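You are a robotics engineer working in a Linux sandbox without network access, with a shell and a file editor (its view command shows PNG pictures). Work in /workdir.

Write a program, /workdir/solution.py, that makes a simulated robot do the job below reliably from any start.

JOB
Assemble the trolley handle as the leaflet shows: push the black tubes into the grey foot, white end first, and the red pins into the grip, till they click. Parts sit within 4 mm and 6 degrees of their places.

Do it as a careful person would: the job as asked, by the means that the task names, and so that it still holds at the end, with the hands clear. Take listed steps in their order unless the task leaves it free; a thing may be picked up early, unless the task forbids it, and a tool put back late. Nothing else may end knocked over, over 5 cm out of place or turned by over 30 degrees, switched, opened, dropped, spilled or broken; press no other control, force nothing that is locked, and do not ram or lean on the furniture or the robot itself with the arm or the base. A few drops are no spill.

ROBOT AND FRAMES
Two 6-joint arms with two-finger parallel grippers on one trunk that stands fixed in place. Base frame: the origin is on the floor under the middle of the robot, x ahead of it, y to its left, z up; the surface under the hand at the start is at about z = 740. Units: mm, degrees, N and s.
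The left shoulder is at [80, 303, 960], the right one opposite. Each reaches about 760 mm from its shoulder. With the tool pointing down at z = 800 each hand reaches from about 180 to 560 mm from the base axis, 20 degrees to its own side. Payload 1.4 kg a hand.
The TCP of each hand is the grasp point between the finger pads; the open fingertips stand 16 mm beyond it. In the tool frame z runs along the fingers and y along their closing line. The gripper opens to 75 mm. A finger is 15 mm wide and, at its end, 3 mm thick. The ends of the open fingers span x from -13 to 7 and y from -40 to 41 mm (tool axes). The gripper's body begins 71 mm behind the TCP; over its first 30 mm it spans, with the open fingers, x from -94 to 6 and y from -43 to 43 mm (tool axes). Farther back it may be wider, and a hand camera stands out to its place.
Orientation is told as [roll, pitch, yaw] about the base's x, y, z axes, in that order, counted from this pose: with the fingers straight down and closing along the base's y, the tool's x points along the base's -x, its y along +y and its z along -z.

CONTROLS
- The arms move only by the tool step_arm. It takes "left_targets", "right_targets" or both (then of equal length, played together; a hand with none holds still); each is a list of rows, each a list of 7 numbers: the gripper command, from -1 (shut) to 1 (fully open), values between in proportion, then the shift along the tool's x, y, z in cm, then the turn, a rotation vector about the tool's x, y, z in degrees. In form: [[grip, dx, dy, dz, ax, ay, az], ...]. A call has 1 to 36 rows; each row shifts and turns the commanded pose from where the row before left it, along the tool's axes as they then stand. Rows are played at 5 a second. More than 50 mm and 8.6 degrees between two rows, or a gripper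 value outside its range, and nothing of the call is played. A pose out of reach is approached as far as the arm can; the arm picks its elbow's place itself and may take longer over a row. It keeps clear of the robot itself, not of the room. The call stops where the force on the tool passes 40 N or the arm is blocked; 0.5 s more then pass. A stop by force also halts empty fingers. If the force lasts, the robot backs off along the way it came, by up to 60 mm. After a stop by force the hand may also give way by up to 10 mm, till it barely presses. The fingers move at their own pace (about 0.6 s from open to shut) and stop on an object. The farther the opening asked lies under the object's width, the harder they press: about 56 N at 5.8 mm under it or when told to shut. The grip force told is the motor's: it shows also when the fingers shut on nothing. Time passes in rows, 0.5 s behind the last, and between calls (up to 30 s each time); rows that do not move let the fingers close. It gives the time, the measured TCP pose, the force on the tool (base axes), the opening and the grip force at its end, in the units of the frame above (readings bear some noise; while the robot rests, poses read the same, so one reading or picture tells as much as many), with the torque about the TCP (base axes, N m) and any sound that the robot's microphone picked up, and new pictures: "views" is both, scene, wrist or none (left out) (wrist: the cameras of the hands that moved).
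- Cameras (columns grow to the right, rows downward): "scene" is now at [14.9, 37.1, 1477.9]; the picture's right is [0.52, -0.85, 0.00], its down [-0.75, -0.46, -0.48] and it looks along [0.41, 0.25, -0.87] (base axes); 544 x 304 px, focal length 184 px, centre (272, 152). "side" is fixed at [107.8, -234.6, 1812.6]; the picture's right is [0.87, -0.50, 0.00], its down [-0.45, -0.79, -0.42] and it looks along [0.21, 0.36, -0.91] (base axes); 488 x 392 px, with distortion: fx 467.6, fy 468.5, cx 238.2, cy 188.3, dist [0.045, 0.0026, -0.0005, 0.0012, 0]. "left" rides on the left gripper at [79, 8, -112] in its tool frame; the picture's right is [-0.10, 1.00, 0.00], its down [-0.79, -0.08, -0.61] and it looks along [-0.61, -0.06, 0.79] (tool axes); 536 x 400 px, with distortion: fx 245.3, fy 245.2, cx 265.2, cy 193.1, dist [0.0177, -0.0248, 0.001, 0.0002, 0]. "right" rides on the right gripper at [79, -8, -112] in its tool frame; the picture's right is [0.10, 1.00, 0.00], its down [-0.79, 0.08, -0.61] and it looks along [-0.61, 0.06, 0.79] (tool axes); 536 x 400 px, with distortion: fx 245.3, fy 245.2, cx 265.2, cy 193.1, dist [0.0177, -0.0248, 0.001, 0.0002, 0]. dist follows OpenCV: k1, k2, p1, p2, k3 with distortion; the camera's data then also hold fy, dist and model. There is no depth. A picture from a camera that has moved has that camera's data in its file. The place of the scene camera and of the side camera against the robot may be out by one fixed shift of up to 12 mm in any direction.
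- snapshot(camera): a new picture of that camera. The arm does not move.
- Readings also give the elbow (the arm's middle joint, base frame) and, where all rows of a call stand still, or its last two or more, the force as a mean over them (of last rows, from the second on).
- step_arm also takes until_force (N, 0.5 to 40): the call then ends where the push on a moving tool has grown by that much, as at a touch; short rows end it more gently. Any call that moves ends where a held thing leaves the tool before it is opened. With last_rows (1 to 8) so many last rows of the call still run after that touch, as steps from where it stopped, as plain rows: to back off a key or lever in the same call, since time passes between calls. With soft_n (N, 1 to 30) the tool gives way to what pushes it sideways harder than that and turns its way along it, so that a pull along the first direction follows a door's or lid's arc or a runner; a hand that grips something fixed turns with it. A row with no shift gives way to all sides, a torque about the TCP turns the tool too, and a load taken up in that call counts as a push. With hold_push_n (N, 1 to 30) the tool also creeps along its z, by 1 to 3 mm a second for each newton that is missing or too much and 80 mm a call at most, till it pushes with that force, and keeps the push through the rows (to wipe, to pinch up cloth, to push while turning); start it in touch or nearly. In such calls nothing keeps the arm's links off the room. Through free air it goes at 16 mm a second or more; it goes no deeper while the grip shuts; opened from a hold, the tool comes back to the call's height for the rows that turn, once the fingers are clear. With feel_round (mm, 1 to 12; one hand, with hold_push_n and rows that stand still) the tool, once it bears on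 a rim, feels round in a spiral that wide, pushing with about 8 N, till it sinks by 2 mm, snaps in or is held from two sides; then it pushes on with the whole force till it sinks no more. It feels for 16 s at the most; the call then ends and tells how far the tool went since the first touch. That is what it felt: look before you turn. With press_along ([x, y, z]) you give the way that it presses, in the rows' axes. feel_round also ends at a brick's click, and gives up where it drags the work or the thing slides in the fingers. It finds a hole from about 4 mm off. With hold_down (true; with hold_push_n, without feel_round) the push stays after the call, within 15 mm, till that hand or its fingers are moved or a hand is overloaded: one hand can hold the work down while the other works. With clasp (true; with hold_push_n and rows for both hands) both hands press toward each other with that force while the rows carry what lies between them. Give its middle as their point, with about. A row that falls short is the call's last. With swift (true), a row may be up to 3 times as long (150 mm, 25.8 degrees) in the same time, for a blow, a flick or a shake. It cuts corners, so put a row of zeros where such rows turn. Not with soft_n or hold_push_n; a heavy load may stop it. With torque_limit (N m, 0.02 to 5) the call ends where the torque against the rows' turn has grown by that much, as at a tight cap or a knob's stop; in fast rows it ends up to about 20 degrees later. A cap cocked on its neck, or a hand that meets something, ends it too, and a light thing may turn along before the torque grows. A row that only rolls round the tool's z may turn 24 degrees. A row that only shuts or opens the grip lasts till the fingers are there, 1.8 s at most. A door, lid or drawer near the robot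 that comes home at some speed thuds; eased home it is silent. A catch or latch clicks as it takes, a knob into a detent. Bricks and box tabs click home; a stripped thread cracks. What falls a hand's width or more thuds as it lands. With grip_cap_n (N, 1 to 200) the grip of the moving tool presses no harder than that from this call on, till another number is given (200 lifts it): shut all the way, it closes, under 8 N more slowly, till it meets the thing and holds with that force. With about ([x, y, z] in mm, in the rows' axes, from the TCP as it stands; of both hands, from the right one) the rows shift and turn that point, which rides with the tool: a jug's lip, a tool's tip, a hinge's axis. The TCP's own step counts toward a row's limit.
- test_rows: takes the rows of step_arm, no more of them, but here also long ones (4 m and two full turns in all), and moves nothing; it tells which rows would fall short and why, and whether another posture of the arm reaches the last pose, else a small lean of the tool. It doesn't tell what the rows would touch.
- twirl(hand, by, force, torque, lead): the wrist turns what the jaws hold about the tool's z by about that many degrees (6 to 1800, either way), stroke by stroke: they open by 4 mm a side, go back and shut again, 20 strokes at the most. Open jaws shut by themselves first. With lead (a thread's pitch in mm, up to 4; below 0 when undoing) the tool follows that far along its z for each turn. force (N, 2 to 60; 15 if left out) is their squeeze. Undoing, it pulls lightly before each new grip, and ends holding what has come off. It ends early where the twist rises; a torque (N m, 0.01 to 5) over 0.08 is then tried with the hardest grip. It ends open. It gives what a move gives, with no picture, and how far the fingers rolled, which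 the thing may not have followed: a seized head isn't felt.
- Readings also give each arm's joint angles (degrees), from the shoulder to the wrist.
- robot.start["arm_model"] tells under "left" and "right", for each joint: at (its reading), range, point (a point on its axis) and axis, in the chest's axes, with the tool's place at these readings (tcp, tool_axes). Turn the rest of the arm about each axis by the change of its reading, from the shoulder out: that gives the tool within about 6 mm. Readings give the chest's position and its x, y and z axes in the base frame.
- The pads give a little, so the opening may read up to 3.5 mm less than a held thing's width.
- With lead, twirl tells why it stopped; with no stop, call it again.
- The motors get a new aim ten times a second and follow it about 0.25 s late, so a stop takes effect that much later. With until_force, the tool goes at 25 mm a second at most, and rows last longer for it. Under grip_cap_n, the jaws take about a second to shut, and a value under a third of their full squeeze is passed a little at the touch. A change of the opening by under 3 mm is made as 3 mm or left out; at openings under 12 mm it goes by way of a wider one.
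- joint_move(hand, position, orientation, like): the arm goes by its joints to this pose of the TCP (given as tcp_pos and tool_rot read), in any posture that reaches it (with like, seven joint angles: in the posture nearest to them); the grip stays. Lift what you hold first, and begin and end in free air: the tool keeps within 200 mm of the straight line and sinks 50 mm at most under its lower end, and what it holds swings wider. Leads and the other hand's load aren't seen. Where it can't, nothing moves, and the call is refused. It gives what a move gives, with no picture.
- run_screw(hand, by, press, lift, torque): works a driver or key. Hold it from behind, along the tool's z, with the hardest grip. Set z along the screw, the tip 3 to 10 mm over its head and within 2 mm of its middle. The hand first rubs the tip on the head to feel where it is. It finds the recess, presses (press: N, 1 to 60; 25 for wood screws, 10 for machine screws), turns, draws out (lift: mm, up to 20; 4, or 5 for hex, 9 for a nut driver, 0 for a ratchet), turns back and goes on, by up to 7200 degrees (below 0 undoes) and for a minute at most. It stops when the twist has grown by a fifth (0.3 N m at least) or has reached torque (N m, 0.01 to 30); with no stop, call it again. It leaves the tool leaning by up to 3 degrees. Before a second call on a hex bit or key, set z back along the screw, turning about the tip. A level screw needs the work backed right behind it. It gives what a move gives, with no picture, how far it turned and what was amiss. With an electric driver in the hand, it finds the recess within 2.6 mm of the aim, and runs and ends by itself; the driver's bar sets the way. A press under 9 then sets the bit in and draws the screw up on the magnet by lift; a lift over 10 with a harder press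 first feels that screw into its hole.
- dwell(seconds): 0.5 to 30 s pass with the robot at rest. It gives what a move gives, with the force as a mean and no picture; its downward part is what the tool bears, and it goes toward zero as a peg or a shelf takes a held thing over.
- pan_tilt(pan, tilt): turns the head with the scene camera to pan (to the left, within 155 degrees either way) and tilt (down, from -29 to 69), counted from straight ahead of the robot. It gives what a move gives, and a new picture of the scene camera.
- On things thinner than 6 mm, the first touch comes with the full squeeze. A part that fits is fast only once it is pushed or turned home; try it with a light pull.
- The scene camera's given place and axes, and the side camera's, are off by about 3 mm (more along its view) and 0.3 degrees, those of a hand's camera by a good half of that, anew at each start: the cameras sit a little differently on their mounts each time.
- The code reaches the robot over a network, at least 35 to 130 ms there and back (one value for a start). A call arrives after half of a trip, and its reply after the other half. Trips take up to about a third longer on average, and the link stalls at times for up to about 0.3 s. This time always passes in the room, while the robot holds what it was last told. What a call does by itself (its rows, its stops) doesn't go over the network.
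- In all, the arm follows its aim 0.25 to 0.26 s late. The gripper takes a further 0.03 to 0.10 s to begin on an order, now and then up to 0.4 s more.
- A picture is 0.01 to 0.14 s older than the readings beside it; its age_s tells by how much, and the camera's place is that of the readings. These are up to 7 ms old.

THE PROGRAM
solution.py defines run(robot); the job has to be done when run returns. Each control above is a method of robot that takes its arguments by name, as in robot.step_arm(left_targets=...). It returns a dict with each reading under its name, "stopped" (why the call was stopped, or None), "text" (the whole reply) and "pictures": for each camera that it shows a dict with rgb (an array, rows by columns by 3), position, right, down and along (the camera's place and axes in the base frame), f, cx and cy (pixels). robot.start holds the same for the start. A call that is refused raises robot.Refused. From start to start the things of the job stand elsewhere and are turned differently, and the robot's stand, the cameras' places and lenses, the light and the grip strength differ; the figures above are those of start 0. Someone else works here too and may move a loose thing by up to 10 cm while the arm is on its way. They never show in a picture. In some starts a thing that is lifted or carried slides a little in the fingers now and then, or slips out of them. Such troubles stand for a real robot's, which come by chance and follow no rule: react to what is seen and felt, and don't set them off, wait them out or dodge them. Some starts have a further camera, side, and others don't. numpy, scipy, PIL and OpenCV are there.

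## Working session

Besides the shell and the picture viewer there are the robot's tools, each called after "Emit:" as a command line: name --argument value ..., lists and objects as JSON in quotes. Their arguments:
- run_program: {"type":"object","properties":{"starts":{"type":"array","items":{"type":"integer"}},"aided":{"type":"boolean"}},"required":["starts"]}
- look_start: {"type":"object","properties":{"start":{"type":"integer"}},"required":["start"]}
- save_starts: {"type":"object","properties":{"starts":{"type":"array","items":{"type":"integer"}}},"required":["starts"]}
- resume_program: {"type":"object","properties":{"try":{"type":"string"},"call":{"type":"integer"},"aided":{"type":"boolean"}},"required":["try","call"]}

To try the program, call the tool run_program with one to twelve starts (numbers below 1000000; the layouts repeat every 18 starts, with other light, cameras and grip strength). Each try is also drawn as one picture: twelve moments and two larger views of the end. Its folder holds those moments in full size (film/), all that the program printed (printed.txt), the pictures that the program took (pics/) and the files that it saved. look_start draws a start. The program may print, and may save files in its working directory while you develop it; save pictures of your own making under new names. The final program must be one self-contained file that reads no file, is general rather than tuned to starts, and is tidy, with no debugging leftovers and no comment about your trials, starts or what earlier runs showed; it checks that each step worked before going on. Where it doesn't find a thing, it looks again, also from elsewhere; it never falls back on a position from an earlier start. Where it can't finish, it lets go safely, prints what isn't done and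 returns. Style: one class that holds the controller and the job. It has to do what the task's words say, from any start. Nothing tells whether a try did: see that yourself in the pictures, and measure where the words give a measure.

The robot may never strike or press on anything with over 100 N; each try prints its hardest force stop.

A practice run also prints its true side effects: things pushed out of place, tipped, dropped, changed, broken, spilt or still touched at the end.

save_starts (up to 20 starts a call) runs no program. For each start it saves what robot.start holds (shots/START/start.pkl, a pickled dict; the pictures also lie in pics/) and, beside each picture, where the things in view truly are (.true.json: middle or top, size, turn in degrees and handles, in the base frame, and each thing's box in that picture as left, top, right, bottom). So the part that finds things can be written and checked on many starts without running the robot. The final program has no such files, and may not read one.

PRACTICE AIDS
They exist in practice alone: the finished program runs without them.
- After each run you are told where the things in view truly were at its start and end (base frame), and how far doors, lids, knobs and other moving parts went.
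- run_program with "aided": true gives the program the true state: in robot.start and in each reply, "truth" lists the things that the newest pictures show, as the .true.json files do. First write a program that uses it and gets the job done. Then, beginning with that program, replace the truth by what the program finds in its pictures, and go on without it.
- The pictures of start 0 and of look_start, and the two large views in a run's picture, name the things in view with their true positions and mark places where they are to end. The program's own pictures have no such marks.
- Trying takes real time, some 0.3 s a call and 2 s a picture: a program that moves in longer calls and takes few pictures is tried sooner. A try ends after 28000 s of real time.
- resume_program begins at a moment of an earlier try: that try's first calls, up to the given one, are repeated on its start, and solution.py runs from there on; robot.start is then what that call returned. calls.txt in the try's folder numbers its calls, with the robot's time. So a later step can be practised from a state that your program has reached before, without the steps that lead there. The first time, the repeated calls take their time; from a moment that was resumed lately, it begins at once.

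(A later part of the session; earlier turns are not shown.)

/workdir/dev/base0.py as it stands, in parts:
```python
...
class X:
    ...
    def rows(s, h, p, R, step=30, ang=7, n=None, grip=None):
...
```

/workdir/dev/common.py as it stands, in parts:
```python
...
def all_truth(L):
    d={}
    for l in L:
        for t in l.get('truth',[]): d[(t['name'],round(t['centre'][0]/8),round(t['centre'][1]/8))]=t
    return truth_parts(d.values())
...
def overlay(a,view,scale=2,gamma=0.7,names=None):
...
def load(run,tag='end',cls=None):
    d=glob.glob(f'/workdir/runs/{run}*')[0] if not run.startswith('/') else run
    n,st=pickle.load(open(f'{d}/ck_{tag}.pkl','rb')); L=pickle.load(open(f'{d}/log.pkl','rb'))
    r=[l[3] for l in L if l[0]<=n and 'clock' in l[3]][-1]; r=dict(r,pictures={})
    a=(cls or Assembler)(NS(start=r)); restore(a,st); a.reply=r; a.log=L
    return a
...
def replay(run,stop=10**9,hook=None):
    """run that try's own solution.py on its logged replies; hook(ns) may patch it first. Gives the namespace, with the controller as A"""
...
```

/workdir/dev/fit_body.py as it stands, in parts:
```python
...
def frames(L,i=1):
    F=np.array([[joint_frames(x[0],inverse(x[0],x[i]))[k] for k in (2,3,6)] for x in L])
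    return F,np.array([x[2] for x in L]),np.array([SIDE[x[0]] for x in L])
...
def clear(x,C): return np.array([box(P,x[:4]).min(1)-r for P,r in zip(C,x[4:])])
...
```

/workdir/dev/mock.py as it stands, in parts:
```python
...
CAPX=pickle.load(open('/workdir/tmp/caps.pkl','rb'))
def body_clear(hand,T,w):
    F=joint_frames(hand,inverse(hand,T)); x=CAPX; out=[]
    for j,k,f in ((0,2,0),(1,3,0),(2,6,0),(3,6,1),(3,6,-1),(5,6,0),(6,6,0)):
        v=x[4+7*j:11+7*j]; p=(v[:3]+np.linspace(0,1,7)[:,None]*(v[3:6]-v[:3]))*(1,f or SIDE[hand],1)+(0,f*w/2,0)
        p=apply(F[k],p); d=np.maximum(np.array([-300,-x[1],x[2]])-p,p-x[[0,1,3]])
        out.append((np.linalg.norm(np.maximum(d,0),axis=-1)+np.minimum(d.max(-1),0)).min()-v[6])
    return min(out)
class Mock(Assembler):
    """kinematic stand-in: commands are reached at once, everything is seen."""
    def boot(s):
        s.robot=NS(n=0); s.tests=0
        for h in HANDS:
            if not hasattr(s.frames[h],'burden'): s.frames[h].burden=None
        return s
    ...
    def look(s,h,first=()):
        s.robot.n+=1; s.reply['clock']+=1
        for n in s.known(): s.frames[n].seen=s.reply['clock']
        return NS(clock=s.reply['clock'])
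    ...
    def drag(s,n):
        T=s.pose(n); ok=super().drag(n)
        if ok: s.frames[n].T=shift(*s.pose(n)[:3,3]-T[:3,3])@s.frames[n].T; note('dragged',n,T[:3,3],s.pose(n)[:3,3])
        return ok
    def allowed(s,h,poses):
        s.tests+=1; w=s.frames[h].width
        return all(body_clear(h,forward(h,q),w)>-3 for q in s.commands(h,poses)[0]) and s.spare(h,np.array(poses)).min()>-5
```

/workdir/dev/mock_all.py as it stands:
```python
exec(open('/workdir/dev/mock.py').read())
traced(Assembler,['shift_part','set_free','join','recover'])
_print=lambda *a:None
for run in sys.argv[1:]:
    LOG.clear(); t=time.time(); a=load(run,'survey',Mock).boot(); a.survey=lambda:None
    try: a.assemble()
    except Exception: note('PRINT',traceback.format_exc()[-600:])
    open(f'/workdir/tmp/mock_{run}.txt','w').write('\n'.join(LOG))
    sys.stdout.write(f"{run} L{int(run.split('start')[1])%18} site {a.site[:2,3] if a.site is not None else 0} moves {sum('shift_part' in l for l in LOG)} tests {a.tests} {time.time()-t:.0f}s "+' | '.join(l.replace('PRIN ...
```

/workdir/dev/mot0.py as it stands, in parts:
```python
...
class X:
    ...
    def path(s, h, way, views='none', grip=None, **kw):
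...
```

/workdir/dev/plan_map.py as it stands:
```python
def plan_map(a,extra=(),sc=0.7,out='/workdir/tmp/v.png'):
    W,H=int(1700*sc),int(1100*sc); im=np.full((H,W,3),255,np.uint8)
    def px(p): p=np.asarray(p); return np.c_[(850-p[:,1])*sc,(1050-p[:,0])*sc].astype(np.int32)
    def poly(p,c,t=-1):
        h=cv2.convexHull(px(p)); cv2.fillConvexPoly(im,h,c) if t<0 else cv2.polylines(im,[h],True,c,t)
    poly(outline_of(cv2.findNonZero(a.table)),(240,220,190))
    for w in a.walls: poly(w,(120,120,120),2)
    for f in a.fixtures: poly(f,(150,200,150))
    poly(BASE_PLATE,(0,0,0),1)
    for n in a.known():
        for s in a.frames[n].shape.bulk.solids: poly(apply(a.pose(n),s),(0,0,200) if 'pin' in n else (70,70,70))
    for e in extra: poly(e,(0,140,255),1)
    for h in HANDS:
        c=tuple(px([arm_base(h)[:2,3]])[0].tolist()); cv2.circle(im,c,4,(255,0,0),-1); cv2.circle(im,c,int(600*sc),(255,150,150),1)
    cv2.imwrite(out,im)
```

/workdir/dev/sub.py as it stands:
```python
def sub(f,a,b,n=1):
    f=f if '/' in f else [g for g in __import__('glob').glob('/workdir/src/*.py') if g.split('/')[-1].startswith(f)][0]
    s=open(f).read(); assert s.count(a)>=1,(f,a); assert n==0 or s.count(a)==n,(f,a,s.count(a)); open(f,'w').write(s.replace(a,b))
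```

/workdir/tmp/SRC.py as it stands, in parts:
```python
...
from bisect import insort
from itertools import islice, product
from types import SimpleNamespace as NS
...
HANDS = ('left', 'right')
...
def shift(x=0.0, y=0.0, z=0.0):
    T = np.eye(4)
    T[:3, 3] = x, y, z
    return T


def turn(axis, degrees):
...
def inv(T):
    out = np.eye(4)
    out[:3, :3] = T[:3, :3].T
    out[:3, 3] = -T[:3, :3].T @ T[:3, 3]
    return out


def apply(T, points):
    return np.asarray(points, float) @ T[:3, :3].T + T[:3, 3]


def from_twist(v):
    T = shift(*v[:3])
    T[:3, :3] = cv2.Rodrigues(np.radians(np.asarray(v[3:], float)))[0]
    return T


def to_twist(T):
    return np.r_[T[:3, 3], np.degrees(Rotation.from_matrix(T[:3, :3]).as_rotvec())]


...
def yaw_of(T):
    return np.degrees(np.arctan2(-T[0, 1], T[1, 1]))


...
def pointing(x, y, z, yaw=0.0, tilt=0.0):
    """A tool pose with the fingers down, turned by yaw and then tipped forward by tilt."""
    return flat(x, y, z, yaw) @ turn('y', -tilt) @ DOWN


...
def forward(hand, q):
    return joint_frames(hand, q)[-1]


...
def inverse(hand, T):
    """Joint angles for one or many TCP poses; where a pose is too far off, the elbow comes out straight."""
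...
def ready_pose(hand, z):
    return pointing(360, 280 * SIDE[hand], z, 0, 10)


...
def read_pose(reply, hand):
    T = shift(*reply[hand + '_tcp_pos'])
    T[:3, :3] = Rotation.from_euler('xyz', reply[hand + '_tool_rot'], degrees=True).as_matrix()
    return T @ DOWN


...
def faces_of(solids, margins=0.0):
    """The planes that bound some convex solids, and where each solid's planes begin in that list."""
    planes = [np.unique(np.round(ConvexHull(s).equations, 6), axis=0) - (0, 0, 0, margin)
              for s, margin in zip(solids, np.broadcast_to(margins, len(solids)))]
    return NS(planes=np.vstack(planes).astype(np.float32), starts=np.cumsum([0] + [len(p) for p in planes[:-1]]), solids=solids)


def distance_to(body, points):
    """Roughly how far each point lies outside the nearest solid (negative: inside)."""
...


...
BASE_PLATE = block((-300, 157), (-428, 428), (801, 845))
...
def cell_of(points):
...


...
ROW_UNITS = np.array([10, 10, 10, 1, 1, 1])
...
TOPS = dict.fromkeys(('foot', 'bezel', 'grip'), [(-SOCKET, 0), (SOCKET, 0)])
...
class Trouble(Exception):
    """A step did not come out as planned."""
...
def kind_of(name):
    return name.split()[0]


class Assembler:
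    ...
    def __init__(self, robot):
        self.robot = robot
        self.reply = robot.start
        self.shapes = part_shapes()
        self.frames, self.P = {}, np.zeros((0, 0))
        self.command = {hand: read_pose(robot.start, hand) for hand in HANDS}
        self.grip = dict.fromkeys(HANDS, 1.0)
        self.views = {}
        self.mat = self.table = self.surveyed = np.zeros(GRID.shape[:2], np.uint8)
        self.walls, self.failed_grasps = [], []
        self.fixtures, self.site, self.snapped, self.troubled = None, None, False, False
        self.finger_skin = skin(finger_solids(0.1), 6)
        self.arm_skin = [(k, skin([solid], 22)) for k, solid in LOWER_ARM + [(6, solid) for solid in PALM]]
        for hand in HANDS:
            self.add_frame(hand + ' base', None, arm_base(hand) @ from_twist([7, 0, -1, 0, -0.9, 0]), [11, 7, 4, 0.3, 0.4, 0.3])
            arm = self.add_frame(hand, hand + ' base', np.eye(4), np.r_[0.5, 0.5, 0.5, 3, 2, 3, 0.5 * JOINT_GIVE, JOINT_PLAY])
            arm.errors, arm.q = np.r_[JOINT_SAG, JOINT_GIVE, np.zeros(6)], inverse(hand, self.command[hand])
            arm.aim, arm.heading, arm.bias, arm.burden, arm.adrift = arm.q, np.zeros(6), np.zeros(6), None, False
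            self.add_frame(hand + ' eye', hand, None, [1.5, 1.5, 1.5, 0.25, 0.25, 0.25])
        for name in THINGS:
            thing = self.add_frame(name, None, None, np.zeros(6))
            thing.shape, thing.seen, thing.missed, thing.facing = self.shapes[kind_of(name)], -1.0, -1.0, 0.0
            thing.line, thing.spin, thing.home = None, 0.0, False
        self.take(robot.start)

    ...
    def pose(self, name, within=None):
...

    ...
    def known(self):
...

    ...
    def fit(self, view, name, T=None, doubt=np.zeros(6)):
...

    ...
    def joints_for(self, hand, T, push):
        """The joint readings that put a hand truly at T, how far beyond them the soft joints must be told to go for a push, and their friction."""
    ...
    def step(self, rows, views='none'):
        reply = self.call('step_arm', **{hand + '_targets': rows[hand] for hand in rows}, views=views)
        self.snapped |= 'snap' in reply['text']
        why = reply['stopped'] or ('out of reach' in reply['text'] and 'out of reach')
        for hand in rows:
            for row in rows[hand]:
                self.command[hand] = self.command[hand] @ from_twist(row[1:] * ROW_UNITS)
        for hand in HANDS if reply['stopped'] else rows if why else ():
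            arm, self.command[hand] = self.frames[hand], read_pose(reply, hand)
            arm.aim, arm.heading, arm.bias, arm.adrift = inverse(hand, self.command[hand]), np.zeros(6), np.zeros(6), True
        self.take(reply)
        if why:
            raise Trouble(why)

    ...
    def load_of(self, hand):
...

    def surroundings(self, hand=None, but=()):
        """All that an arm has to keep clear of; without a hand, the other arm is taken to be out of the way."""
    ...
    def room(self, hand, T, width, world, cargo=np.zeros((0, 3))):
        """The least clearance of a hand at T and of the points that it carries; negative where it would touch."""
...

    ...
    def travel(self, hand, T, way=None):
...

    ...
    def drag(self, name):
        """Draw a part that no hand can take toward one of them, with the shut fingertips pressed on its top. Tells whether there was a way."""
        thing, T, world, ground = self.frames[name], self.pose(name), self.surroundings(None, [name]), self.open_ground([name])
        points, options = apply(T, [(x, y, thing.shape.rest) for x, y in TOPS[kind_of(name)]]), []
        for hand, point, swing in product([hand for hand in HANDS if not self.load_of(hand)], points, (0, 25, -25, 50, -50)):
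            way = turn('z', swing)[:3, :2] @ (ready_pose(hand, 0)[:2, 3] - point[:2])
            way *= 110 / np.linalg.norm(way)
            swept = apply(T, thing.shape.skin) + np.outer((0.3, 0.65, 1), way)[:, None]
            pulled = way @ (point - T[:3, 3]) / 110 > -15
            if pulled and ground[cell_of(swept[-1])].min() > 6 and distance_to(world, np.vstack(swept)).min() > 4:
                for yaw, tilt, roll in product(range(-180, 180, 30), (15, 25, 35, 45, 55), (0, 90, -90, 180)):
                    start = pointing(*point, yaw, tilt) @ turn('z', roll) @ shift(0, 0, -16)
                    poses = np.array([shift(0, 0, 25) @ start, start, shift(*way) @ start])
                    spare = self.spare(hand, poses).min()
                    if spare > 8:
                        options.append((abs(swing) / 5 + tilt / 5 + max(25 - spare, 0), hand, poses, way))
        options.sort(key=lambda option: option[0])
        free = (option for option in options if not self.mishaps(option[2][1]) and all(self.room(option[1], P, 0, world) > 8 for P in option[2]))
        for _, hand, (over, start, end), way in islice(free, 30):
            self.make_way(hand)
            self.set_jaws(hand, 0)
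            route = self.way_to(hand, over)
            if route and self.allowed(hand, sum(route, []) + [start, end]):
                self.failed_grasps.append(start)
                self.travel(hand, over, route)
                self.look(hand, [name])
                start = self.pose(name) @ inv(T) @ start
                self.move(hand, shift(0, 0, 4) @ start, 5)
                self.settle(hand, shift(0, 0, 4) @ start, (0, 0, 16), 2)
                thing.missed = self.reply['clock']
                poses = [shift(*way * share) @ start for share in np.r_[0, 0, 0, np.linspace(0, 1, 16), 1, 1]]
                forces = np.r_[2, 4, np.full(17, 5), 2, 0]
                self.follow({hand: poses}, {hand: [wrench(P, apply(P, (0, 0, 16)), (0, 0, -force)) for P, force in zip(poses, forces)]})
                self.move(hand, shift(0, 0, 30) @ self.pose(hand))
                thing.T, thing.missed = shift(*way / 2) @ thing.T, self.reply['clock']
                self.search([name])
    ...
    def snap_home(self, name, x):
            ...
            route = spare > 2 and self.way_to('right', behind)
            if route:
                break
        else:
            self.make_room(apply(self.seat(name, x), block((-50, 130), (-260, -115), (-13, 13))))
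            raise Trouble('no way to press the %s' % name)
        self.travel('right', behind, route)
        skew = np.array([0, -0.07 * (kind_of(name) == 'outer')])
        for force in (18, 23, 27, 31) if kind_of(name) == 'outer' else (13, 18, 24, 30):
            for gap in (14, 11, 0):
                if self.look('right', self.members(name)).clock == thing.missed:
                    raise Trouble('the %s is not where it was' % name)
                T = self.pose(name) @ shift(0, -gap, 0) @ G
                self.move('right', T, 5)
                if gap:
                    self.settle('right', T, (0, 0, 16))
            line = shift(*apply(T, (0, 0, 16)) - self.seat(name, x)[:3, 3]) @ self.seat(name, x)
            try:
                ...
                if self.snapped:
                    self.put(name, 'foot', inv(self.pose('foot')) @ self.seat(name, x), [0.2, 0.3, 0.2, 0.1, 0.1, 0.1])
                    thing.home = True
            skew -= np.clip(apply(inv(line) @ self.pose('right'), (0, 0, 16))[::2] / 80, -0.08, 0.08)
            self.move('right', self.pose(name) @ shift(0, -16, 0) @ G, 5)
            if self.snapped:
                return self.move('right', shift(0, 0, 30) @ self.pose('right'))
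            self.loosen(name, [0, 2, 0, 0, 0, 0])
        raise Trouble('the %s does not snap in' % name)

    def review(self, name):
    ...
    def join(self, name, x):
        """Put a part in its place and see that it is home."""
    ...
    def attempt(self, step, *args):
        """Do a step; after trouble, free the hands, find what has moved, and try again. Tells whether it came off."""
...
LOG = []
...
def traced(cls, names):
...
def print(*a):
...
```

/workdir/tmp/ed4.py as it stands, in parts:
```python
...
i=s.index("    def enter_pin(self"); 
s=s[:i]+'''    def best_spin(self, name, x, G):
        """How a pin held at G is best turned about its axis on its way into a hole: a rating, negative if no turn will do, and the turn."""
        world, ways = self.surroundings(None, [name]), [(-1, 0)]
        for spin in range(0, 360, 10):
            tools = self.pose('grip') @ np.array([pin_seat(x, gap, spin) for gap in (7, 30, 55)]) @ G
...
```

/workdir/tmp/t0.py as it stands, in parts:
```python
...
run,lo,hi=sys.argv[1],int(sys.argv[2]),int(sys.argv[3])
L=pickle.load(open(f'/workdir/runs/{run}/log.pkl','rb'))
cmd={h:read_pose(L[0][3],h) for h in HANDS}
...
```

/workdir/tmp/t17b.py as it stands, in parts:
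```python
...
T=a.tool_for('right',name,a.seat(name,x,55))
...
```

```bash
cd /workdir && python3 - <<'E'
import sys; sys.path.insert(0,'dev')
from sub import sub
sub('f_','''        why = reply['stopped'] or ('out of reach' in reply['text'] and 'out of reach')
        for hand in rows:
            for row in rows[hand]:
                self.command[hand] = self.command[hand] @ from_twist(row[1:] * ROW_UNITS)
''','''        why = reply['stopped'] or ('out of reach' in reply['text'] and 'out of reach')
        for hand in rows:
            for row in rows[hand]:
                self.command[hand] = self.command[hand] @ from_twist(row[1:] * ROW_UNITS)
            if np.linalg.norm(to_twist(inv(self.command[hand]) @ read_pose(reply, hand))[3:]) > 7 + np.linalg.norm(reply[hand + '_ft_force']) / 2:
                why = why or 'the %s arm did not follow' % hand
''')
sub('g_','''        points, options = apply(T, [(x, y, thing.shape.rest) for x, y in TOPS[kind_of(name)]]), []
        for hand, point, swing in product([hand for hand in HANDS if not self.load_of(hand)], points, (0, 25, -25, 50, -50)):
            way = turn('z', swing)[:3, :2] @ (ready_pose(hand, 0)[:2, 3] - point[:2])
            way *= 110 / np.linalg.norm(way)
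            swept = apply(T, thing.shape.skin) + np.outer((0.3, 0.65, 1), way)[:, None]
            pulled = way @ (point - T[:3, 3]) / 110 > -15
            if pulled and ground[cell_of(swept[-1])].min() > 6 and distance_to(world, np.vstack(swept)).min() > 4:
                for yaw, tilt, roll in product(range(-180, 180, 30), (15, 25, 35, 45, 55), (0, 90, -90, 180)):
                    start = pointing(*point, yaw, tilt) @ turn('z', roll) @ shift(0, 0, -16)
                    poses = np.array([shift(0, 0, 25) @ start, start, shift(*way) @ start])
                    spare = self.spare(hand, poses).min()
                    if spare > 8:
                        options.append((abs(swing) / 5 + tilt / 5 + max(25 - spare, 0), hand, poses, way))
''','''        tops, options = np.reshape([(x, y, thing.shape.rest) for x, y in TOPS[kind_of(name)]], (-1, 3)), []
        for hand, point, swing in product([hand for hand in HANDS if not self.load_of(hand)], apply(T, tops), (0, 25, -25, 50, -50)):
            toward = turn('z', swing)[:3, :2] @ (ready_pose(hand, 0)[:2, 3] - point[:2])
            toward /= np.linalg.norm(toward)
            swept = (apply(T, thing.shape.skin) + length * toward for length in range(20, 121, 20))
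            length = 20 * len(list(takewhile(lambda points: ground[cell_of(points)].min() > 6 and distance_to(world, points).min() > 4, swept)))
            if length > 20 and toward @ (point - T[:3, 3]) > -15:
                for yaw, tilt, roll in product(range(-180, 180, 30), (15, 25, 35, 45, 55), (0, 90, -90, 180)):
                    start = pointing(*point, yaw, tilt) @ turn('z', roll) @ shift(0, 0, -16)
                    poses = np.array([shift(0, 0, 25) @ start, start, shift(*length * toward) @ start])
                    spare = self.spare(hand, poses).min()
                    if spare > 8:
                        options.append(((abs(swing) + tilt - length) / 5 + max(25 - spare, 0), hand, poses, length * toward))
''')
sub('g_','''            if route and self.allowed(hand, sum(route, []) + [start, end]):
                self.failed_grasps.append(start)
                self.travel(hand, over, route)
                self.look(hand, [name])
                start = self.pose(name) @ inv(T) @ start
''','''            if route and self.allowed(hand, sum(route, []) + [shift(-4) @ start, end]):
                self.failed_grasps.append(start)
                self.travel(hand, over, route)
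                self.look(hand, [name])
                error = min(apply(self.pose(name), tops) - apply(start, (0, 0, 16)), key=np.linalg.norm)
                if np.linalg.norm(error) > 20:
                    raise Trouble('the %s has moved' % name)
                start = shift(*error) @ start
''')
sub('a_','from itertools import islice, product','from itertools import islice, product, takewhile')
sub('h_','''        for force in (18, 23, 27, 31) if kind_of(name) == 'outer' else (13, 18, 24, 30):
''','''        for force in np.add((18, 23, 27, 31) if kind_of(name) == 'outer' else (13, 18, 24, 30), thing.stiff):
''')
sub('h_','''        raise Trouble('the %s does not snap in' % name)
''','''        thing.stiff = min(thing.stiff + 2.5, 5)
        raise Trouble('the %s does not snap in' % name)
''')
sub('d_','thing.line, thing.spin, thing.home = None, 0.0, False','thing.line, thing.spin, thing.stiff, thing.home = None, 0.0, 0.0, False')
E
cat > tmp/t2.py <<'E'
exec(open('/workdir/dev/mock.py').read())
traced(Assembler,['shift_part','set_free','join','recover','drag'])
for run in ('042_start35','042_start100'):
    LOG.clear(); a=load(run,'1outer' if '35' in run else '0outer',Mock).boot(); t=time.time()
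    if '35' in run:
        a=load(run,'end',Mock).boot(); a.troubled=False; a.attempt(a.fit_next,'bezel',0)
    else: a.attempt(a.fit_next,'outer',65.0)
    print('\n'.join(LOG[:20]),time.time()-t)
E
python3 tmp/t2.py | cut -c1-200
```

```text
[0 637s] join bezel 0
[0 637s] set_free bezel
[0 637s] drag bezel
dragged bezel [678.5 173.6 753. ] [619.2 182.9 753. ]
[6 638s] shift_part left bezel 2.328359603881836
Trouble: cannot get the outer 2 into the right hand
Trouble: cannot get the outer 2 into the right hand
Trouble: cannot get the outer 2 into the right hand
Trouble: cannot get the outer 2 into the right hand
Trouble: cannot get the outer 2 into the right hand
Trouble: cannot get the outer 2 into the right hand
Trouble: cannot get the outer 2 into the right hand
Trouble: cannot get the outer 2 into the right hand
Trouble: cannot get the outer 2 into the right hand
Trouble: cannot get the outer 2 into the right hand
[0 236s] join outer 2 65.0
[0 236s] shift_part right grip
[18 241s] set_free outer 2
[18 241s] drag outer 2
[18 241s] shift_part left bezel
[32 246s] set_free outer 2
[32 246s] drag outer 2
PRINT Trouble: cannot get the outer 2 into the right hand
[32 246s] recover
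[32 246s] join outer 2 65.0
[32 246s] set_free outer 2
[32 246s] drag outer 2
PRINT Trouble: cannot get the outer 2 into the right hand
[32 246s] recover
[32 246s] join outer 2 65.0
[32 246s] set_free outer 2
[32 246s] drag outer 2
PRINT Trouble: cannot get the outer 2 into the right hand
[32 246s] recover
[32 246s] join outer 2 65.0 108.1278338432312
```

```bash
cd /workdir && cat > tmp/t4.py <<'E'
exec(open('/workdir/dev/mock.py').read())
print(CAPX[:4], CAPX[4:].reshape(-1,7))
a=load('042_start100','0outer',Mock).boot()
name='outer 2'; T=a.pose(name); print(T[:3,3],yaw_of(T), a.pose('left base')[:3,3], a.pose('right base')[:3,3])
world=a.surroundings(None,[name]); plate=faces_of([BASE_PLATE])
out=[]
for hand in HANDS:
  for y in (-95,-50,0,50,95):
    p=apply(T,(0,y,9))
    for yaw,tilt,roll in product(range(-180,180,15),(0,15,25,35,45,55),(0,45,-45,90,-90,135,-135,180)):
        S=pointing(*p,yaw,tilt)@turn('z',roll)@shift(0,0,-16)
        sp=a.spare(hand,np.array([shift(0,0,25)@S,S,shift(60)@S])).min()
        if sp>4:
            q=a.joints_for(hand,S,np.zeros(6))[0]
            out.append((body_clear(hand,forward(hand,q),0),hand,y,yaw,tilt,roll,sp,S))
out.sort(key=lambda o:-o[0])
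for h in HANDS:
  for y in (-95,0,95):
    for o in [o for o in out if o[1]==h and o[2]==y][:4]: print('%.1f %s y%d yaw%d tilt%d roll%d spare %.0f'%o[:7],'room %.1f'%a.room(o[1],o[7],0,world),'plate %.1f'%a.room(o[1],o[7],0,plate))
E
python3 tmp/t4.py
```

```text
[150.9 424.4 800.5 850. ] [[ -60.    -0.     0.   -60.    -0.8  241.7   51.8]
 [  27.4    1.4    2.5   -8.5  -25.8  116.2   12.8]
 [ -63.3   -1.7  -81.8  -25.2    1.3  -78.6   56.8]
 [ -84.9   12.9  -58.7    0.5    8.4  -41.5   27. ]
 [ -40.    -0.   -57.    -0.    -0.    -5.    27. ]
 [  86.7    8.1 -122.4   24.4   12.  -150.4   29.4]
 [ -48.6    2.9 -176.8  -44.2    0.2  -90.2   39.3]]
[187.2 258.8 749. ] 171.20653639651735 [ 76.  303.4 954.1] [  82.3 -295.   957.6]
56.2 left y-95 yaw165 tilt55 roll135 spare 6 room -22.4 plate -22.4
55.9 left y-95 yaw-180 tilt55 roll-135 spare 5 room -22.4 plate -22.4
55.8 left y-95 yaw165 tilt55 roll180 spare 6 room -18.3 plate -18.3
55.4 left y-95 yaw-180 tilt55 roll-90 spare 5 room 4.1 plate 21.1
43.7 left y0 yaw-180 tilt55 roll180 spare 7 room -18.3 plate -18.3
40.3 left y0 yaw-180 tilt55 roll135 spare 8 room -22.4 plate -22.4
40.3 left y0 yaw-165 tilt55 roll180 spare 9 room -18.3 plate -18.3
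40.2 left y0 yaw165 tilt55 roll135 spare 6 room -22.4 plate -22.4
27.6 left y95 yaw-180 tilt55 roll180 spare 7 room -18.3 plate -18.3
24.5 left y95 yaw-165 tilt55 roll180 spare 13 room -18.3 plate -18.3
24.2 left y95 yaw-180 tilt55 roll135 spare 8 room -22.4 plate -22.4
24.0 left y95 yaw-165 tilt55 roll-135 spare 11 room -22.4 plate -22.4
-5.9 right y-95 yaw105 tilt55 roll0 spare 25 room -0.2 plate 1.9
-10.2 right y-95 yaw90 tilt45 roll90 spare 24 room -29.5 plate -23.5
-12.2 right y-95 yaw75 tilt35 roll90 spare 12 room -13.6 plate -7.6
-12.8 right y-95 yaw105 tilt55 roll45 spare 12 room -4.0 plate 2.0
23.0 right y0 yaw135 tilt55 roll135 spare 6 room -22.4 plate -22.4
19.4 right y0 yaw135 tilt55 roll45 spare 5 room 12.2 plate 12.2
13.6 right y0 yaw120 tilt55 roll135 spare 15 room -22.4 plate -22.4
11.1 right y0 yaw120 tilt45 roll135 spare 20 room -0.8 plate -0.8
19.6 right y95 yaw150 tilt55 roll135 spare 14 room -22.4 plate -22.4
15.9 right y95 yaw150 tilt55 roll180 spare 25 room -18.3 plate -18.3
14.8 right y95 yaw150 tilt55 roll90 spare 8 room 8.3 plate 21.1
13.6 right y95 yaw150 tilt45 roll135 spare 23 room -0.8 plate -0.8
```

```bash
cd /workdir && cat >> tmp/t4.py <<'E'
print()
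good=[(o,a.room(o[1],o[7],0,world)) for o in out if o[0]>2]
good=[(o,r) for o,r in good if r>5]
print(len(good))
for h in HANDS:
  for y in (-95,-50,0,50,95):
    for o,r in [(o,r) for o,r in good if o[1]==h and o[2]==y and o[6]>7][:5]: print('%.1f %s y%d yaw%d tilt%d roll%d spare %.0f'%o[:7],'room %.1f'%r)
E
python3 tmp/t4.py | sed -n '/^$/,$p'
```

```text
512
48.7 left y-95 yaw-180 tilt45 roll-90 spare 15 room 10.7
48.5 left y-95 yaw-180 tilt45 roll90 spare 14 room 10.9
47.8 left y-95 yaw165 tilt45 roll90 spare 16 room 14.7
47.1 left y-95 yaw-165 tilt45 roll-90 spare 14 room 10.6
44.7 left y-95 yaw150 tilt45 roll90 spare 20 room 16.2
41.3 left y-50 yaw-180 tilt45 roll90 spare 16 room 16.5
41.2 left y-50 yaw-180 tilt45 roll-90 spare 16 room 22.6
40.4 left y-50 yaw165 tilt45 roll90 spare 17 room 16.3
39.8 left y-50 yaw-165 tilt45 roll-90 spare 16 room 16.9
37.1 left y-50 yaw150 tilt45 roll90 spare 19 room 11.0
39.6 left y0 yaw-180 tilt55 roll90 spare 8 room 13.1
37.9 left y0 yaw-165 tilt55 roll-90 spare 8 room 10.6
33.1 left y0 yaw-180 tilt45 roll90 spare 18 room 19.1
32.6 left y0 yaw-180 tilt45 roll-90 spare 17 room 27.4
32.0 left y0 yaw165 tilt45 roll90 spare 17 room 11.3
31.2 left y50 yaw-180 tilt55 roll90 spare 9 room 14.1
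29.5 left y50 yaw-165 tilt55 roll-90 spare 10 room 12.3
25.4 left y50 yaw-150 tilt55 roll-90 spare 16 room 7.3
24.8 left y50 yaw-180 tilt45 roll90 spare 12 room 22.5
23.9 left y50 yaw-180 tilt45 roll-90 spare 17 room 22.5
23.5 left y95 yaw-180 tilt55 roll90 spare 8 room 21.1
21.7 left y95 yaw-165 tilt55 roll-90 spare 11 room 16.5
17.9 left y95 yaw-150 tilt55 roll-90 spare 19 room 12.5
17.2 left y95 yaw-150 tilt55 roll-45 spare 12 room 10.4
15.8 left y95 yaw-180 tilt45 roll-90 spare 16 room 18.3
16.8 right y-50 yaw120 tilt55 roll45 spare 15 room 12.2
9.3 right y0 yaw120 tilt55 roll45 spare 34 room 11.5
7.6 right y0 yaw120 tilt35 roll135 spare 22 room 15.2
5.6 right y0 yaw120 tilt45 roll45 spare 32 room 7.3
3.3 right y0 yaw120 tilt25 roll135 spare 20 room 19.6
11.9 right y50 yaw135 tilt55 roll45 spare 28 room 12.2
10.9 right y50 yaw150 tilt35 roll180 spare 16 room 5.4
8.5 right y50 yaw135 tilt35 roll135 spare 34 room 15.2
6.5 right y50 yaw135 tilt45 roll45 spare 34 room 12.6
3.3 right y50 yaw150 tilt25 roll180 spare 13 room 15.2
14.8 right y95 yaw150 tilt55 roll90 spare 8 room 8.3
13.1 right y95 yaw150 tilt55 roll45 spare 22 room 12.2
8.6 right y95 yaw165 tilt35 roll180 spare 7 room 9.8
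8.2 right y95 yaw150 tilt45 roll90 spare 17 room 16.2
6.4 right y95 yaw150 tilt35 roll135 spare 25 room 10.2
```

```bash
cd /workdir && python3 - <<'E'
import sys; sys.path.insert(0,'dev')
from sub import sub
sub('g_','''                    spare = self.spare(hand, poses).min()
                    if spare > 8:
                        options.append(((abs(swing) + tilt - length) / 5 + max(25 - spare, 0), hand, poses, length * toward))
''','''                    spare, cramped = self.spare(hand, poses).min(), max(290 - apply(start, (-44, 0, -100))[0], 0)
                    if spare > 8:
                        options.append(((abs(swing) + tilt - length) / 5 + cramped / 2 + max(25 - spare, 0), hand, poses, length * toward))
''')
E
python3 tmp/t2.py | cut -c1-200; (python3 dev/mock_all.py 042_start100 042_start154 042_start28 042_start46 040_start136 040_start100 > tmp/o1.txt 2>&1 &); timeout 500 python3 dev/mock_all.py 042_start125 042_start143 042_start35 042_start53 040_start161 042_start25 > tmp/o2.txt 2>&1;  cat tmp/o1.txt tmp/o2.txt | cut -c1-500
```

```text
[0 637s] join bezel 0
[0 637s] set_free bezel
[0 637s] drag bezel
dragged bezel [678.5 173.6 753. ] [619.2 182.9 753. ]
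[6 638s] shift_part left bezel 2.4424169063568115
Trouble: cannot get the outer 2 into the right hand
Trouble: cannot get the outer 2 into the right hand
Trouble: cannot get the outer 2 into the right hand
Trouble: cannot get the outer 2 into the right hand
Trouble: cannot get the outer 2 into the right hand
Trouble: cannot get the outer 2 into the right hand
Trouble: cannot get the outer 2 into the right hand
Trouble: cannot get the outer 2 into the right hand
Trouble: cannot get the outer 2 into the right hand
Trouble: cannot get the outer 2 into the right hand
[0 236s] join outer 2 65.0
[0 236s] shift_part right grip
[18 241s] set_free outer 2
[18 241s] drag outer 2
[18 241s] shift_part left bezel
[32 246s] set_free outer 2
[32 246s] drag outer 2
PRINT Trouble: cannot get the outer 2 into the right hand
[32 246s] recover
[32 246s] join outer 2 65.0
[32 246s] set_free outer 2
[32 246s] drag outer 2
PRINT Trouble: cannot get the outer 2 into the right hand
[32 246s] recover
[32 246s] join outer 2 65.0
[32 246s] set_free outer 2
[32 246s] drag outer 2
PRINT Trouble: cannot get the outer 2 into the right hand
[32 246s] recover
[32 246s] join outer 2 65.0 104.6509177684784
042_start125 L17 site [435.  15.] moves 7 tests 125 13s dragged bezel [787.9 154.4 753. ] [669.4 173.6 753. ] | The handle is assembled.
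042_start143 L17 site [420.   0.] moves 7 tests 122 13s dragged bezel [780.9 161.9 753. ] [662.1 179.3 753. ] | The handle is assembled.
042_start35 L17 site [420.   0.] moves 8 tests 109 13s dragged bezel [783.1 156.8 753. ] [664.5 175.5 753. ] | The handle is assembled.
042_start53 L17 site [420.   0.] moves 7 tests 135 14s dragged bezel [783.4 157.6 753. ] [664.8 176.  753. ] | The handle is assembled.
040_start161 L17 site [435.  30.] moves 7 tests 125 13s dragged bezel [785.5 167.5 753. ] [666.5 183.  753. ] | The handle is assembled.
042_start25 L7 site [420. 315.] moves 7 tests 158 19s The handle is assembled.
```

```bash
cd /workdir && cat tmp/o1.txt | cut -c1-400; cat > tmp/t5.py <<'E'
exec(open('/workdir/dev/mock.py').read())
exec(open('/workdir/dev/plan_map.py').read())
a=load('042_start100','0outer',Mock).boot()
plan_map(a,sc=0.6)
w=Mock.way_to
def way_to(s,h,T):
    r=w(s,h,T); print('way_to',h,T[:3,3],inverse(h,T),len(r)); return r
Mock.way_to=way_to
al=Mock.allowed
def allowed(s,h,p):
    r=al(s,h,p); print('   allowed',r,len(p)); return r
Mock.allowed=allowed
print(a.drag('outer 2'))
E
python3 tmp/t5.py | head -50
```

```text
False
```

View /workdir/tmp/v.png

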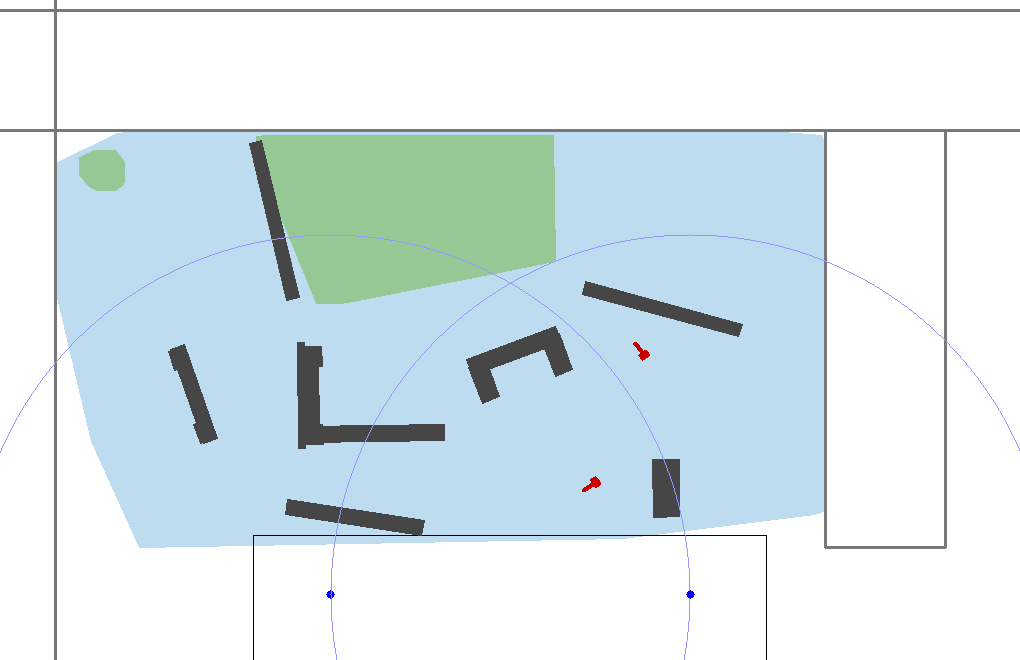

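```bash
cd /workdir && pkill -f mock_all; python3 - <<'E'
import sys; sys.path.insert(0,'dev')
from sub import sub
sub('g_','''            swept = (apply(T, thing.shape.skin) + length * toward for length in range(20, 121, 20))
            length = 20 * len(list(takewhile(lambda points: ground[cell_of(points)].min() > 6 and distance_to(world, points).min() > 4, swept)))
''','''            lengths = takewhile(lambda length: distance_to(world, body + length * toward).min() > 4, range(20, 121, 20))
            length = max((length for length in lengths if ground[cell_of(body + length * toward)].min() > 6), default=0)
''')
sub('g_','''        tops, options = np.reshape([(x, y, thing.shape.rest) for x, y in TOPS[kind_of(name)]], (-1, 3)), []
''','''        body, tops, options = apply(T, thing.shape.skin), np.reshape([(x, y, thing.shape.rest) for x, y in TOPS[kind_of(name)]], (-1, 3)), []
''')
E
python3 tmp/t5.py | head -20
cat > tmp/t6.py <<'E'
import sys; sys.path.insert(0,'dev')
from common import *
ims=[]
def hook(ns):
    A=ns['Assembler']; m=A.measure
    def measure(a,view,name):
        f=a.fit(view,name) if name.startswith('inner') else None
        r=m(a,view,name)
        if f is not None:
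            sys.stdout.write(f"{ns['R'].n} {view.hand} {name} {r} {a.pose(name)[:3,3]} seen {f.seen:.0f} len {f.length:.0f} agr {f.agreement:.2f} sup {f.support:.2f} ends {f.ends:.2f}\n")
            if r and a.pose(name)[0,3]>600: ims.append(overlay(a,view,1.4,0.8))
        return r
    A.measure=measure
    rs=A.read_scene
    def read_scene(a,names):
        rs(a,names); sys.stdout.write(f"scene {names} {[(n,a.pose(n)[:2,3].round()) for n in a.known() if n.startswith('inner')]}\n"); ims.append(overlay(a,a.views['scene'],1.4*536/544,0.8)[:,:750])
    A.read_scene=read_scene
replay('042_start100',60,hook)
ims=[cv2.copyMakeBorder(np.ascontiguousarray(i),0,560-i.shape[0],0,750-i.shape[1],cv2.BORDER_CONSTANT) for i in ims[:4]]
while len(ims)<4: ims.append(ims[0]*0)
cv2.imwrite('tmp/v.png',np.vstack([np.hstack(ims[:2]),np.hstack(ims[2:4])]))
E
python3 tmp/t6.py
```

```text
   allowed True 9
way_to left [260. 470. 950.] [-39.6  -1.4 111.9  59.9  87.5 -14.4] 1
   allowed True 15
way_to right [184.  158.3 792.2] [58.3 70.7 53.  58.7 35.  -2.9] 1
   allowed True 17
True
scene ('foot', 'outer 1', 'outer 2', 'bezel', 'inner 1', 'inner 2', 'grip', 'pin 1', 'pin 2', 'block') [('inner 1', array([310.,  22.])), ('inner 2', array([690., 408.]))]
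9 left inner 1 True [310.2  23.1 746.5] seen 478 len 553 agr 1.00 sup 0.90 ends 1.00
12 left inner 1 True [310.2  23.6 746.5] seen 216 len 313 agr 0.99 sup 0.73 ends 0.97
15 left inner 2 None [690.  407.5 746.5] seen 13 len 23 agr 0.46 sup 0.59 ends 0.36
18 left inner 2 True [683.2 396.7 746.5] seen 325 len 836 agr 0.92 sup 0.60 ends 0.27
24 right inner 1 True [313.1  25.  746.5] seen 996 len 1049 agr 1.00 sup 0.99 ends 1.00
27 right inner 1 True [310.4  23.6 746.5] seen 305 len 352 agr 1.00 sup 0.97 ends 0.91
30 right inner 1 True [310.5  23.4 746.5] seen 132 len 196 agr 1.00 sup 0.76 ends 1.00
33 right inner 1 True [310.3  23.2 746.5] seen 319 len 367 agr 0.99 sup 0.87 ends 0.95
36 right inner 1 True [310.2  23.4 746.5] seen 719 len 777 agr 1.00 sup 0.95 ends 0.97
scene ['outer 2'] [('inner 1', array([310.,  23.])), ('inner 2', array([682., 393.]))]
43 left inner 1 True [310.5  23.9 746.5] seen 781 len 831 agr 1.00 sup 0.97 ends 0.94
50 left inner 1 None [310.5  24.  746.5] seen 42 len 78 agr 1.00 sup 0.40 ends 1.00
50 left inner 2 None [681.8 392.7 746.5] seen 54 len 54 agr 0.24 sup 0.24 ends 0.00
59 left inner 1 None [310.4  24.  746.5] seen 13 len 19 agr 1.00 sup 0.67 ends 0.30
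```

View /workdir/tmp/v.png

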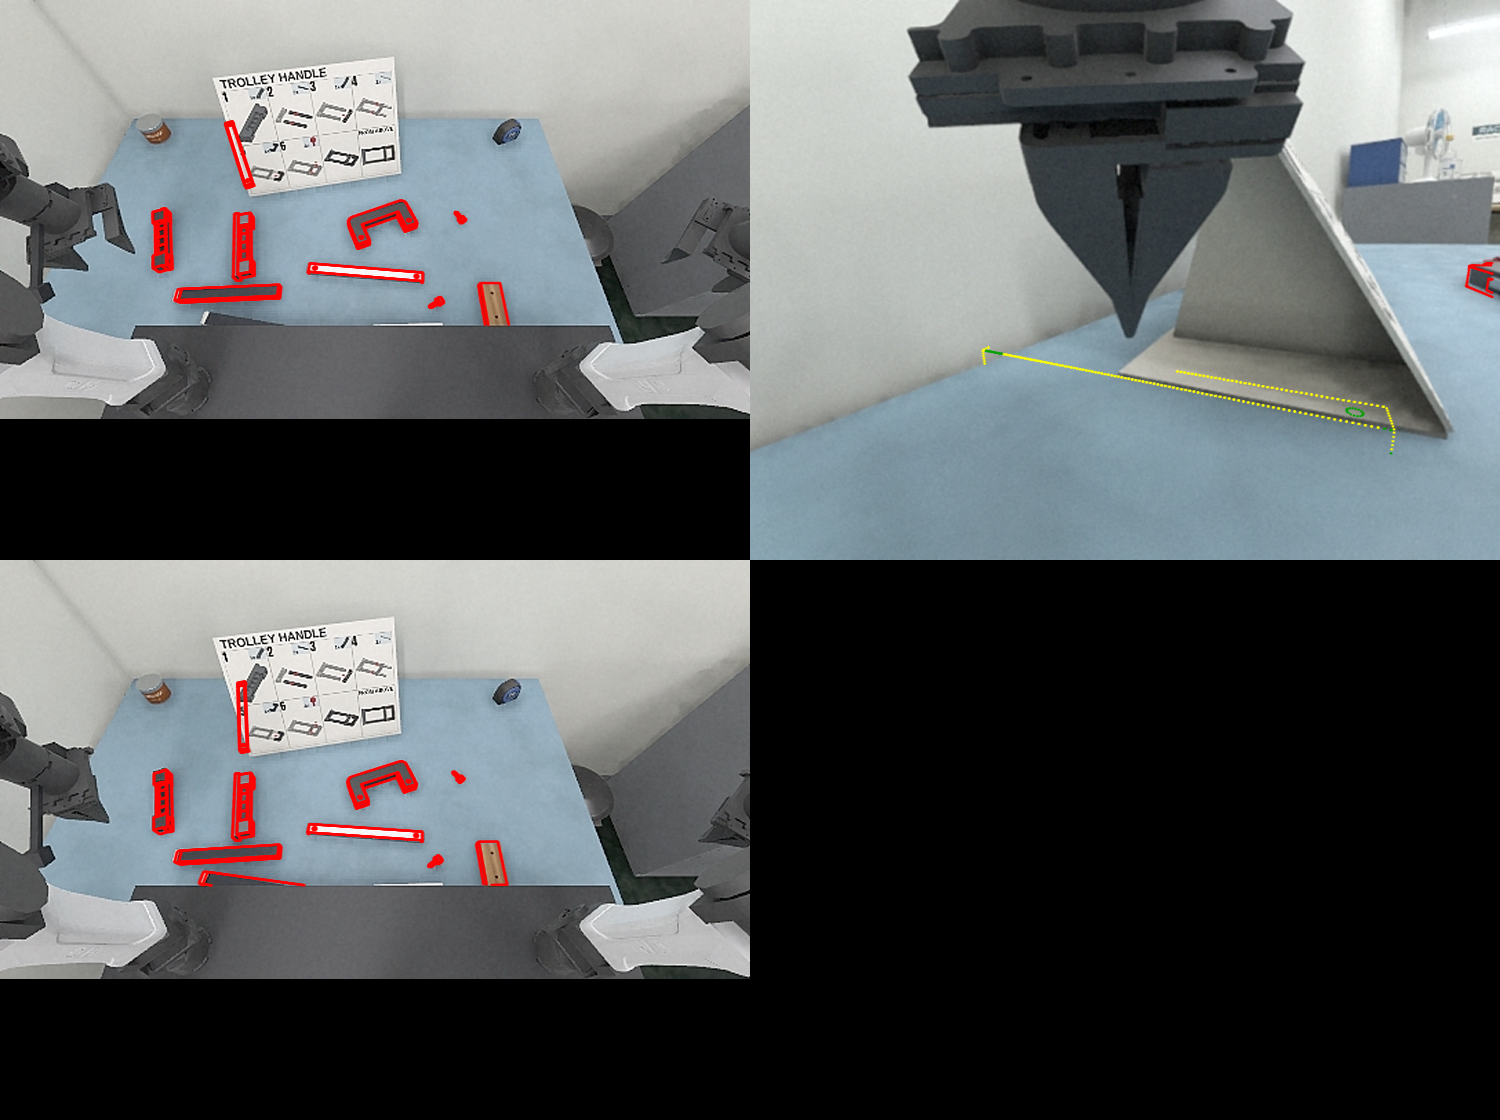

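```bash
cd /workdir && cat > tmp/t7.py <<'E'
import sys; sys.path.insert(0,'dev')
from common import *
import common
out=[]
for run in sys.argv[2:]:
    L=pickle.load(open(f'runs/{run}/log.pkl','rb')); tr=all_truth([l[3] for l in L[:45]])
    stop=pickle.load(open(f'runs/{run}/ck_survey.pkl','rb'))[0]
    def hook(ns):
        A=ns['Assembler']; m=A.measure; fi=A.fit; last={}
        def fit(a,view,name,T=None,*r):
            f=fi(a,view,name,T,*r)
            if T is None: last['f']=f
            return f
        def measure(a,view,name):
            first=a.frames[name].seen<=a.frames[name].missed
            r=m(a,view,name); f=last['f']
            if r is not None:
                d=min([np.linalg.norm(T[:2,3]-a.pose(name)[:2,3]) for k,T in tr if k==kind_of(name)],default=-1)
                out.append((run,ns['R'].n,name,first,r,d,f.seen,f.agreement,f.support,f.ends))
            return r
        A.measure=measure; A.fit=fit; ns['print']=lambda *a:None
    replay(run,stop,hook)
pickle.dump(out,open(sys.argv[1],'wb'))
E
R=($(ls runs | grep -E '^04[02]_|^038_')); echo ${#R[@]}; (timeout 560 python3 tmp/t7.py tmp/s1.pkl ${R[@]:0:18} > tmp/o1.txt 2>&1 &); timeout 560 python3 tmp/t7.py tmp/s2.pkl ${R[@]:18} > tmp/o2.txt 2>&1; sleep 5; tail -3 tmp/o1.txt tmp/o2.txt; ls -la tmp/s1.pkl tmp/s2.pkl
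```

```text
36
-rw-r--r-- 1 agent agent  83849 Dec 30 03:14 tmp/s1.pkl
-rw-r--r-- 1 agent agent 102579 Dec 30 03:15 tmp/s2.pkltail: option used in invalid context -- 3
```

```bash
cd /workdir && python3 - <<'E'
import pickle,numpy as np
np.set_printoptions(precision=2,suppress=True,linewidth=200)
o=pickle.load(open('tmp/s1.pkl','rb'))+pickle.load(open('tmp/s2.pkl','rb'))
for kind in ('inner','outer','foot','bezel','grip','pin','block'):
    for first in (True,False):
        t=np.array([r[6:] for r in o if r[2].startswith(kind) and r[3]==first and r[4] and r[5]<35])
        print(kind,'first' if first else 'later',len(t),'agr',np.percentile(t[:,1],[0,2,10,50]),'sup',np.percentile(t[:,2],[0,2,10,50]),'ends',np.percentile(t[:,3],[0,2,10,50]))
print('accepted but far'); 
for r in o:
    if r[4] and r[5]>=35: print(r[:4],np.array(r[5:]))
print('rejected')
for r in o:
    if not r[4]: print(r[:4],np.array(r[5:]))
print('weak first')
for r in o:
    if r[4] and r[3] and r[2][:5] in('inner','outer') and (r[9]<0.6 or r[8]<0.7): print(r[:4],np.array(r[5:]))
E
```

```text
inner first 78 agr [0.89 0.89 0.99 1.  ] sup [0.65 0.75 0.82 0.91] ends [0.29 0.34 0.86 1.  ]
inner later 382 agr [0.92 0.98 0.99 1.  ] sup [0.56 0.68 0.83 0.98] ends [0.53 0.73 0.86 1.  ]
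outer first 75 agr [0.81 0.9  0.92 1.  ] sup [0.52 0.67 0.82 0.94] ends [0.29 0.39 0.91 1.  ]
outer later 329 agr [0.84 0.9  0.98 1.  ] sup [0.31 0.46 0.7  0.95] ends [0.34 0.56 0.95 1.  ]
foot first 36 agr [0.88 0.89 0.96 0.99] sup [0.36 0.36 0.43 0.49] ends [1. 1. 1. 1.]
foot later 181 agr [0.92 0.96 0.98 1.  ] sup [0.24 0.27 0.36 0.52] ends [1. 1. 1. 1.]
bezel first 36 agr [0.96 0.96 0.98 1.  ] sup [0.45 0.46 0.51 0.55] ends [1. 1. 1. 1.]
bezel later 96 agr [0.86 0.88 0.95 0.99] sup [0.42 0.44 0.49 0.67] ends [1. 1. 1. 1.]
grip first 36 agr [0.89 0.96 0.99 1.  ] sup [0.58 0.59 0.73 0.87] ends [1. 1. 1. 1.]
grip later 157 agr [0.85 0.9  0.97 1.  ] sup [0.6  0.7  0.76 0.86] ends [1. 1. 1. 1.]
pin first 72 agr [0.88 0.92 0.98 1.  ] sup [0.52 0.52 0.56 0.67] ends [1. 1. 1. 1.]
pin later 238 agr [0.82 0.96 0.98 1.  ] sup [0.45 0.52 0.55 0.65] ends [1. 1. 1. 1.]
block first 28 agr [0.99 0.99 1.   1.  ] sup [0.78 0.86 0.95 1.  ] ends [1. 1. 1. 1.]
block later 54 agr [0.95 0.96 1.   1.  ] sup [0.11 0.65 0.78 0.98] ends [1. 1. 1. 1.]
accepted but far
('040_start100', 50, 'inner 2', True) [ 54.   601.97   0.98   0.95   1.  ]
('040_start154', 42, 'inner 2', True) [ 51.94 556.63   0.93   0.9    1.  ]
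('042_start100', 18, 'inner 2', True) [535.23 324.91   0.92   0.6    0.27]
rejected
('038_start115', 39, 'inner 2', True) [ 16.62 178.37   0.54   0.39   0.48]
('038_start116', 24, 'inner 1', False) [  6.51 998.96   0.98   0.95   0.  ]
('038_start116', 24, 'inner 1', True) [  4.03 999.48   0.99   0.96   0.  ]
('038_start117', 22, 'inner 2', False) [   2.13 1200.36    0.97    0.94    0.11]
('038_start119', 27, 'inner 2', False) [   5.77 1276.03    0.98    0.95    0.  ]
('040_start100', 21, 'inner 1', False) [   8.46 1013.36    0.97    0.96    0.17]
('040_start100', 38, 'inner 2', True) [552.96 123.61   0.81   0.73   0.16]
('040_start100', 44, 'inner 2', True) [552.96 126.24   0.76   0.7    0.05]
('040_start115', 39, 'inner 2', True) [ 16.62 178.33   0.58   0.44   0.5 ]
('040_start136', 42, 'outer 2', True) [123.01 983.52   0.41   0.26   0.  ]
('040_start143', 27, 'inner 2', False) [   2.28 1291.09    0.97    0.96    0.  ]
('040_start97', 42, 'outer 2', False) [  3.42 791.32   0.7    0.61   0.33]
('040_start97', 42, 'outer 2', True) [  5.   790.25   0.7    0.61   0.33]
('040_start97', 42, 'outer 2', True) [  5.   788.83   0.7    0.61   0.33]
('040_start97', 45, 'inner 2', True) [ 51.7  708.07   0.6    0.54   0.  ]
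('042_start28', 39, 'outer 2', True) [ 84.15 886.8    0.5    0.34   0.  ]
weak first
('038_start112', 9, 'inner 1', True) [  6.07 193.41   0.98   0.65   0.93]
('038_start113', 12, 'outer 1', True) [  2.04 912.47   0.98   0.64   1.  ]
('038_start115', 44, 'inner 2', True) [  11.07 1066.34    0.89    0.88    0.44]
('038_start118', 42, 'inner 2', True) [  3.48 568.64   1.     0.93   0.31]
('038_start118', 47, 'outer 2', True) [  3.21 966.58   0.91   0.52   0.7 ]
('040_start100', 50, 'outer 2', True) [  6.11 943.63   0.81   0.81   0.49]
('040_start115', 44, 'inner 2', True) [   9.47 1072.06    0.89    0.89    0.49]
('040_start154', 42, 'outer 2', True) [  4.19 954.49   0.91   0.9    0.49]
('040_start97', 50, 'inner 2', True) [   3.43 1069.15    0.89    0.87    0.49]
('042_start100', 18, 'inner 2', True) [535.23 324.91   0.92   0.6    0.27]
('042_start154', 42, 'inner 2', True) [  9.17 270.08   0.98   0.87   0.36]
('042_start28', 39, 'outer 2', True) [ 13.2  869.41   0.9    0.85   0.29]
('042_start28', 39, 'outer 2', True) [ 12.68 869.83   0.9    0.85   0.29]
('042_start28', 39, 'inner 2', True) [ 11.65 941.06   0.98   0.91   0.29]
```

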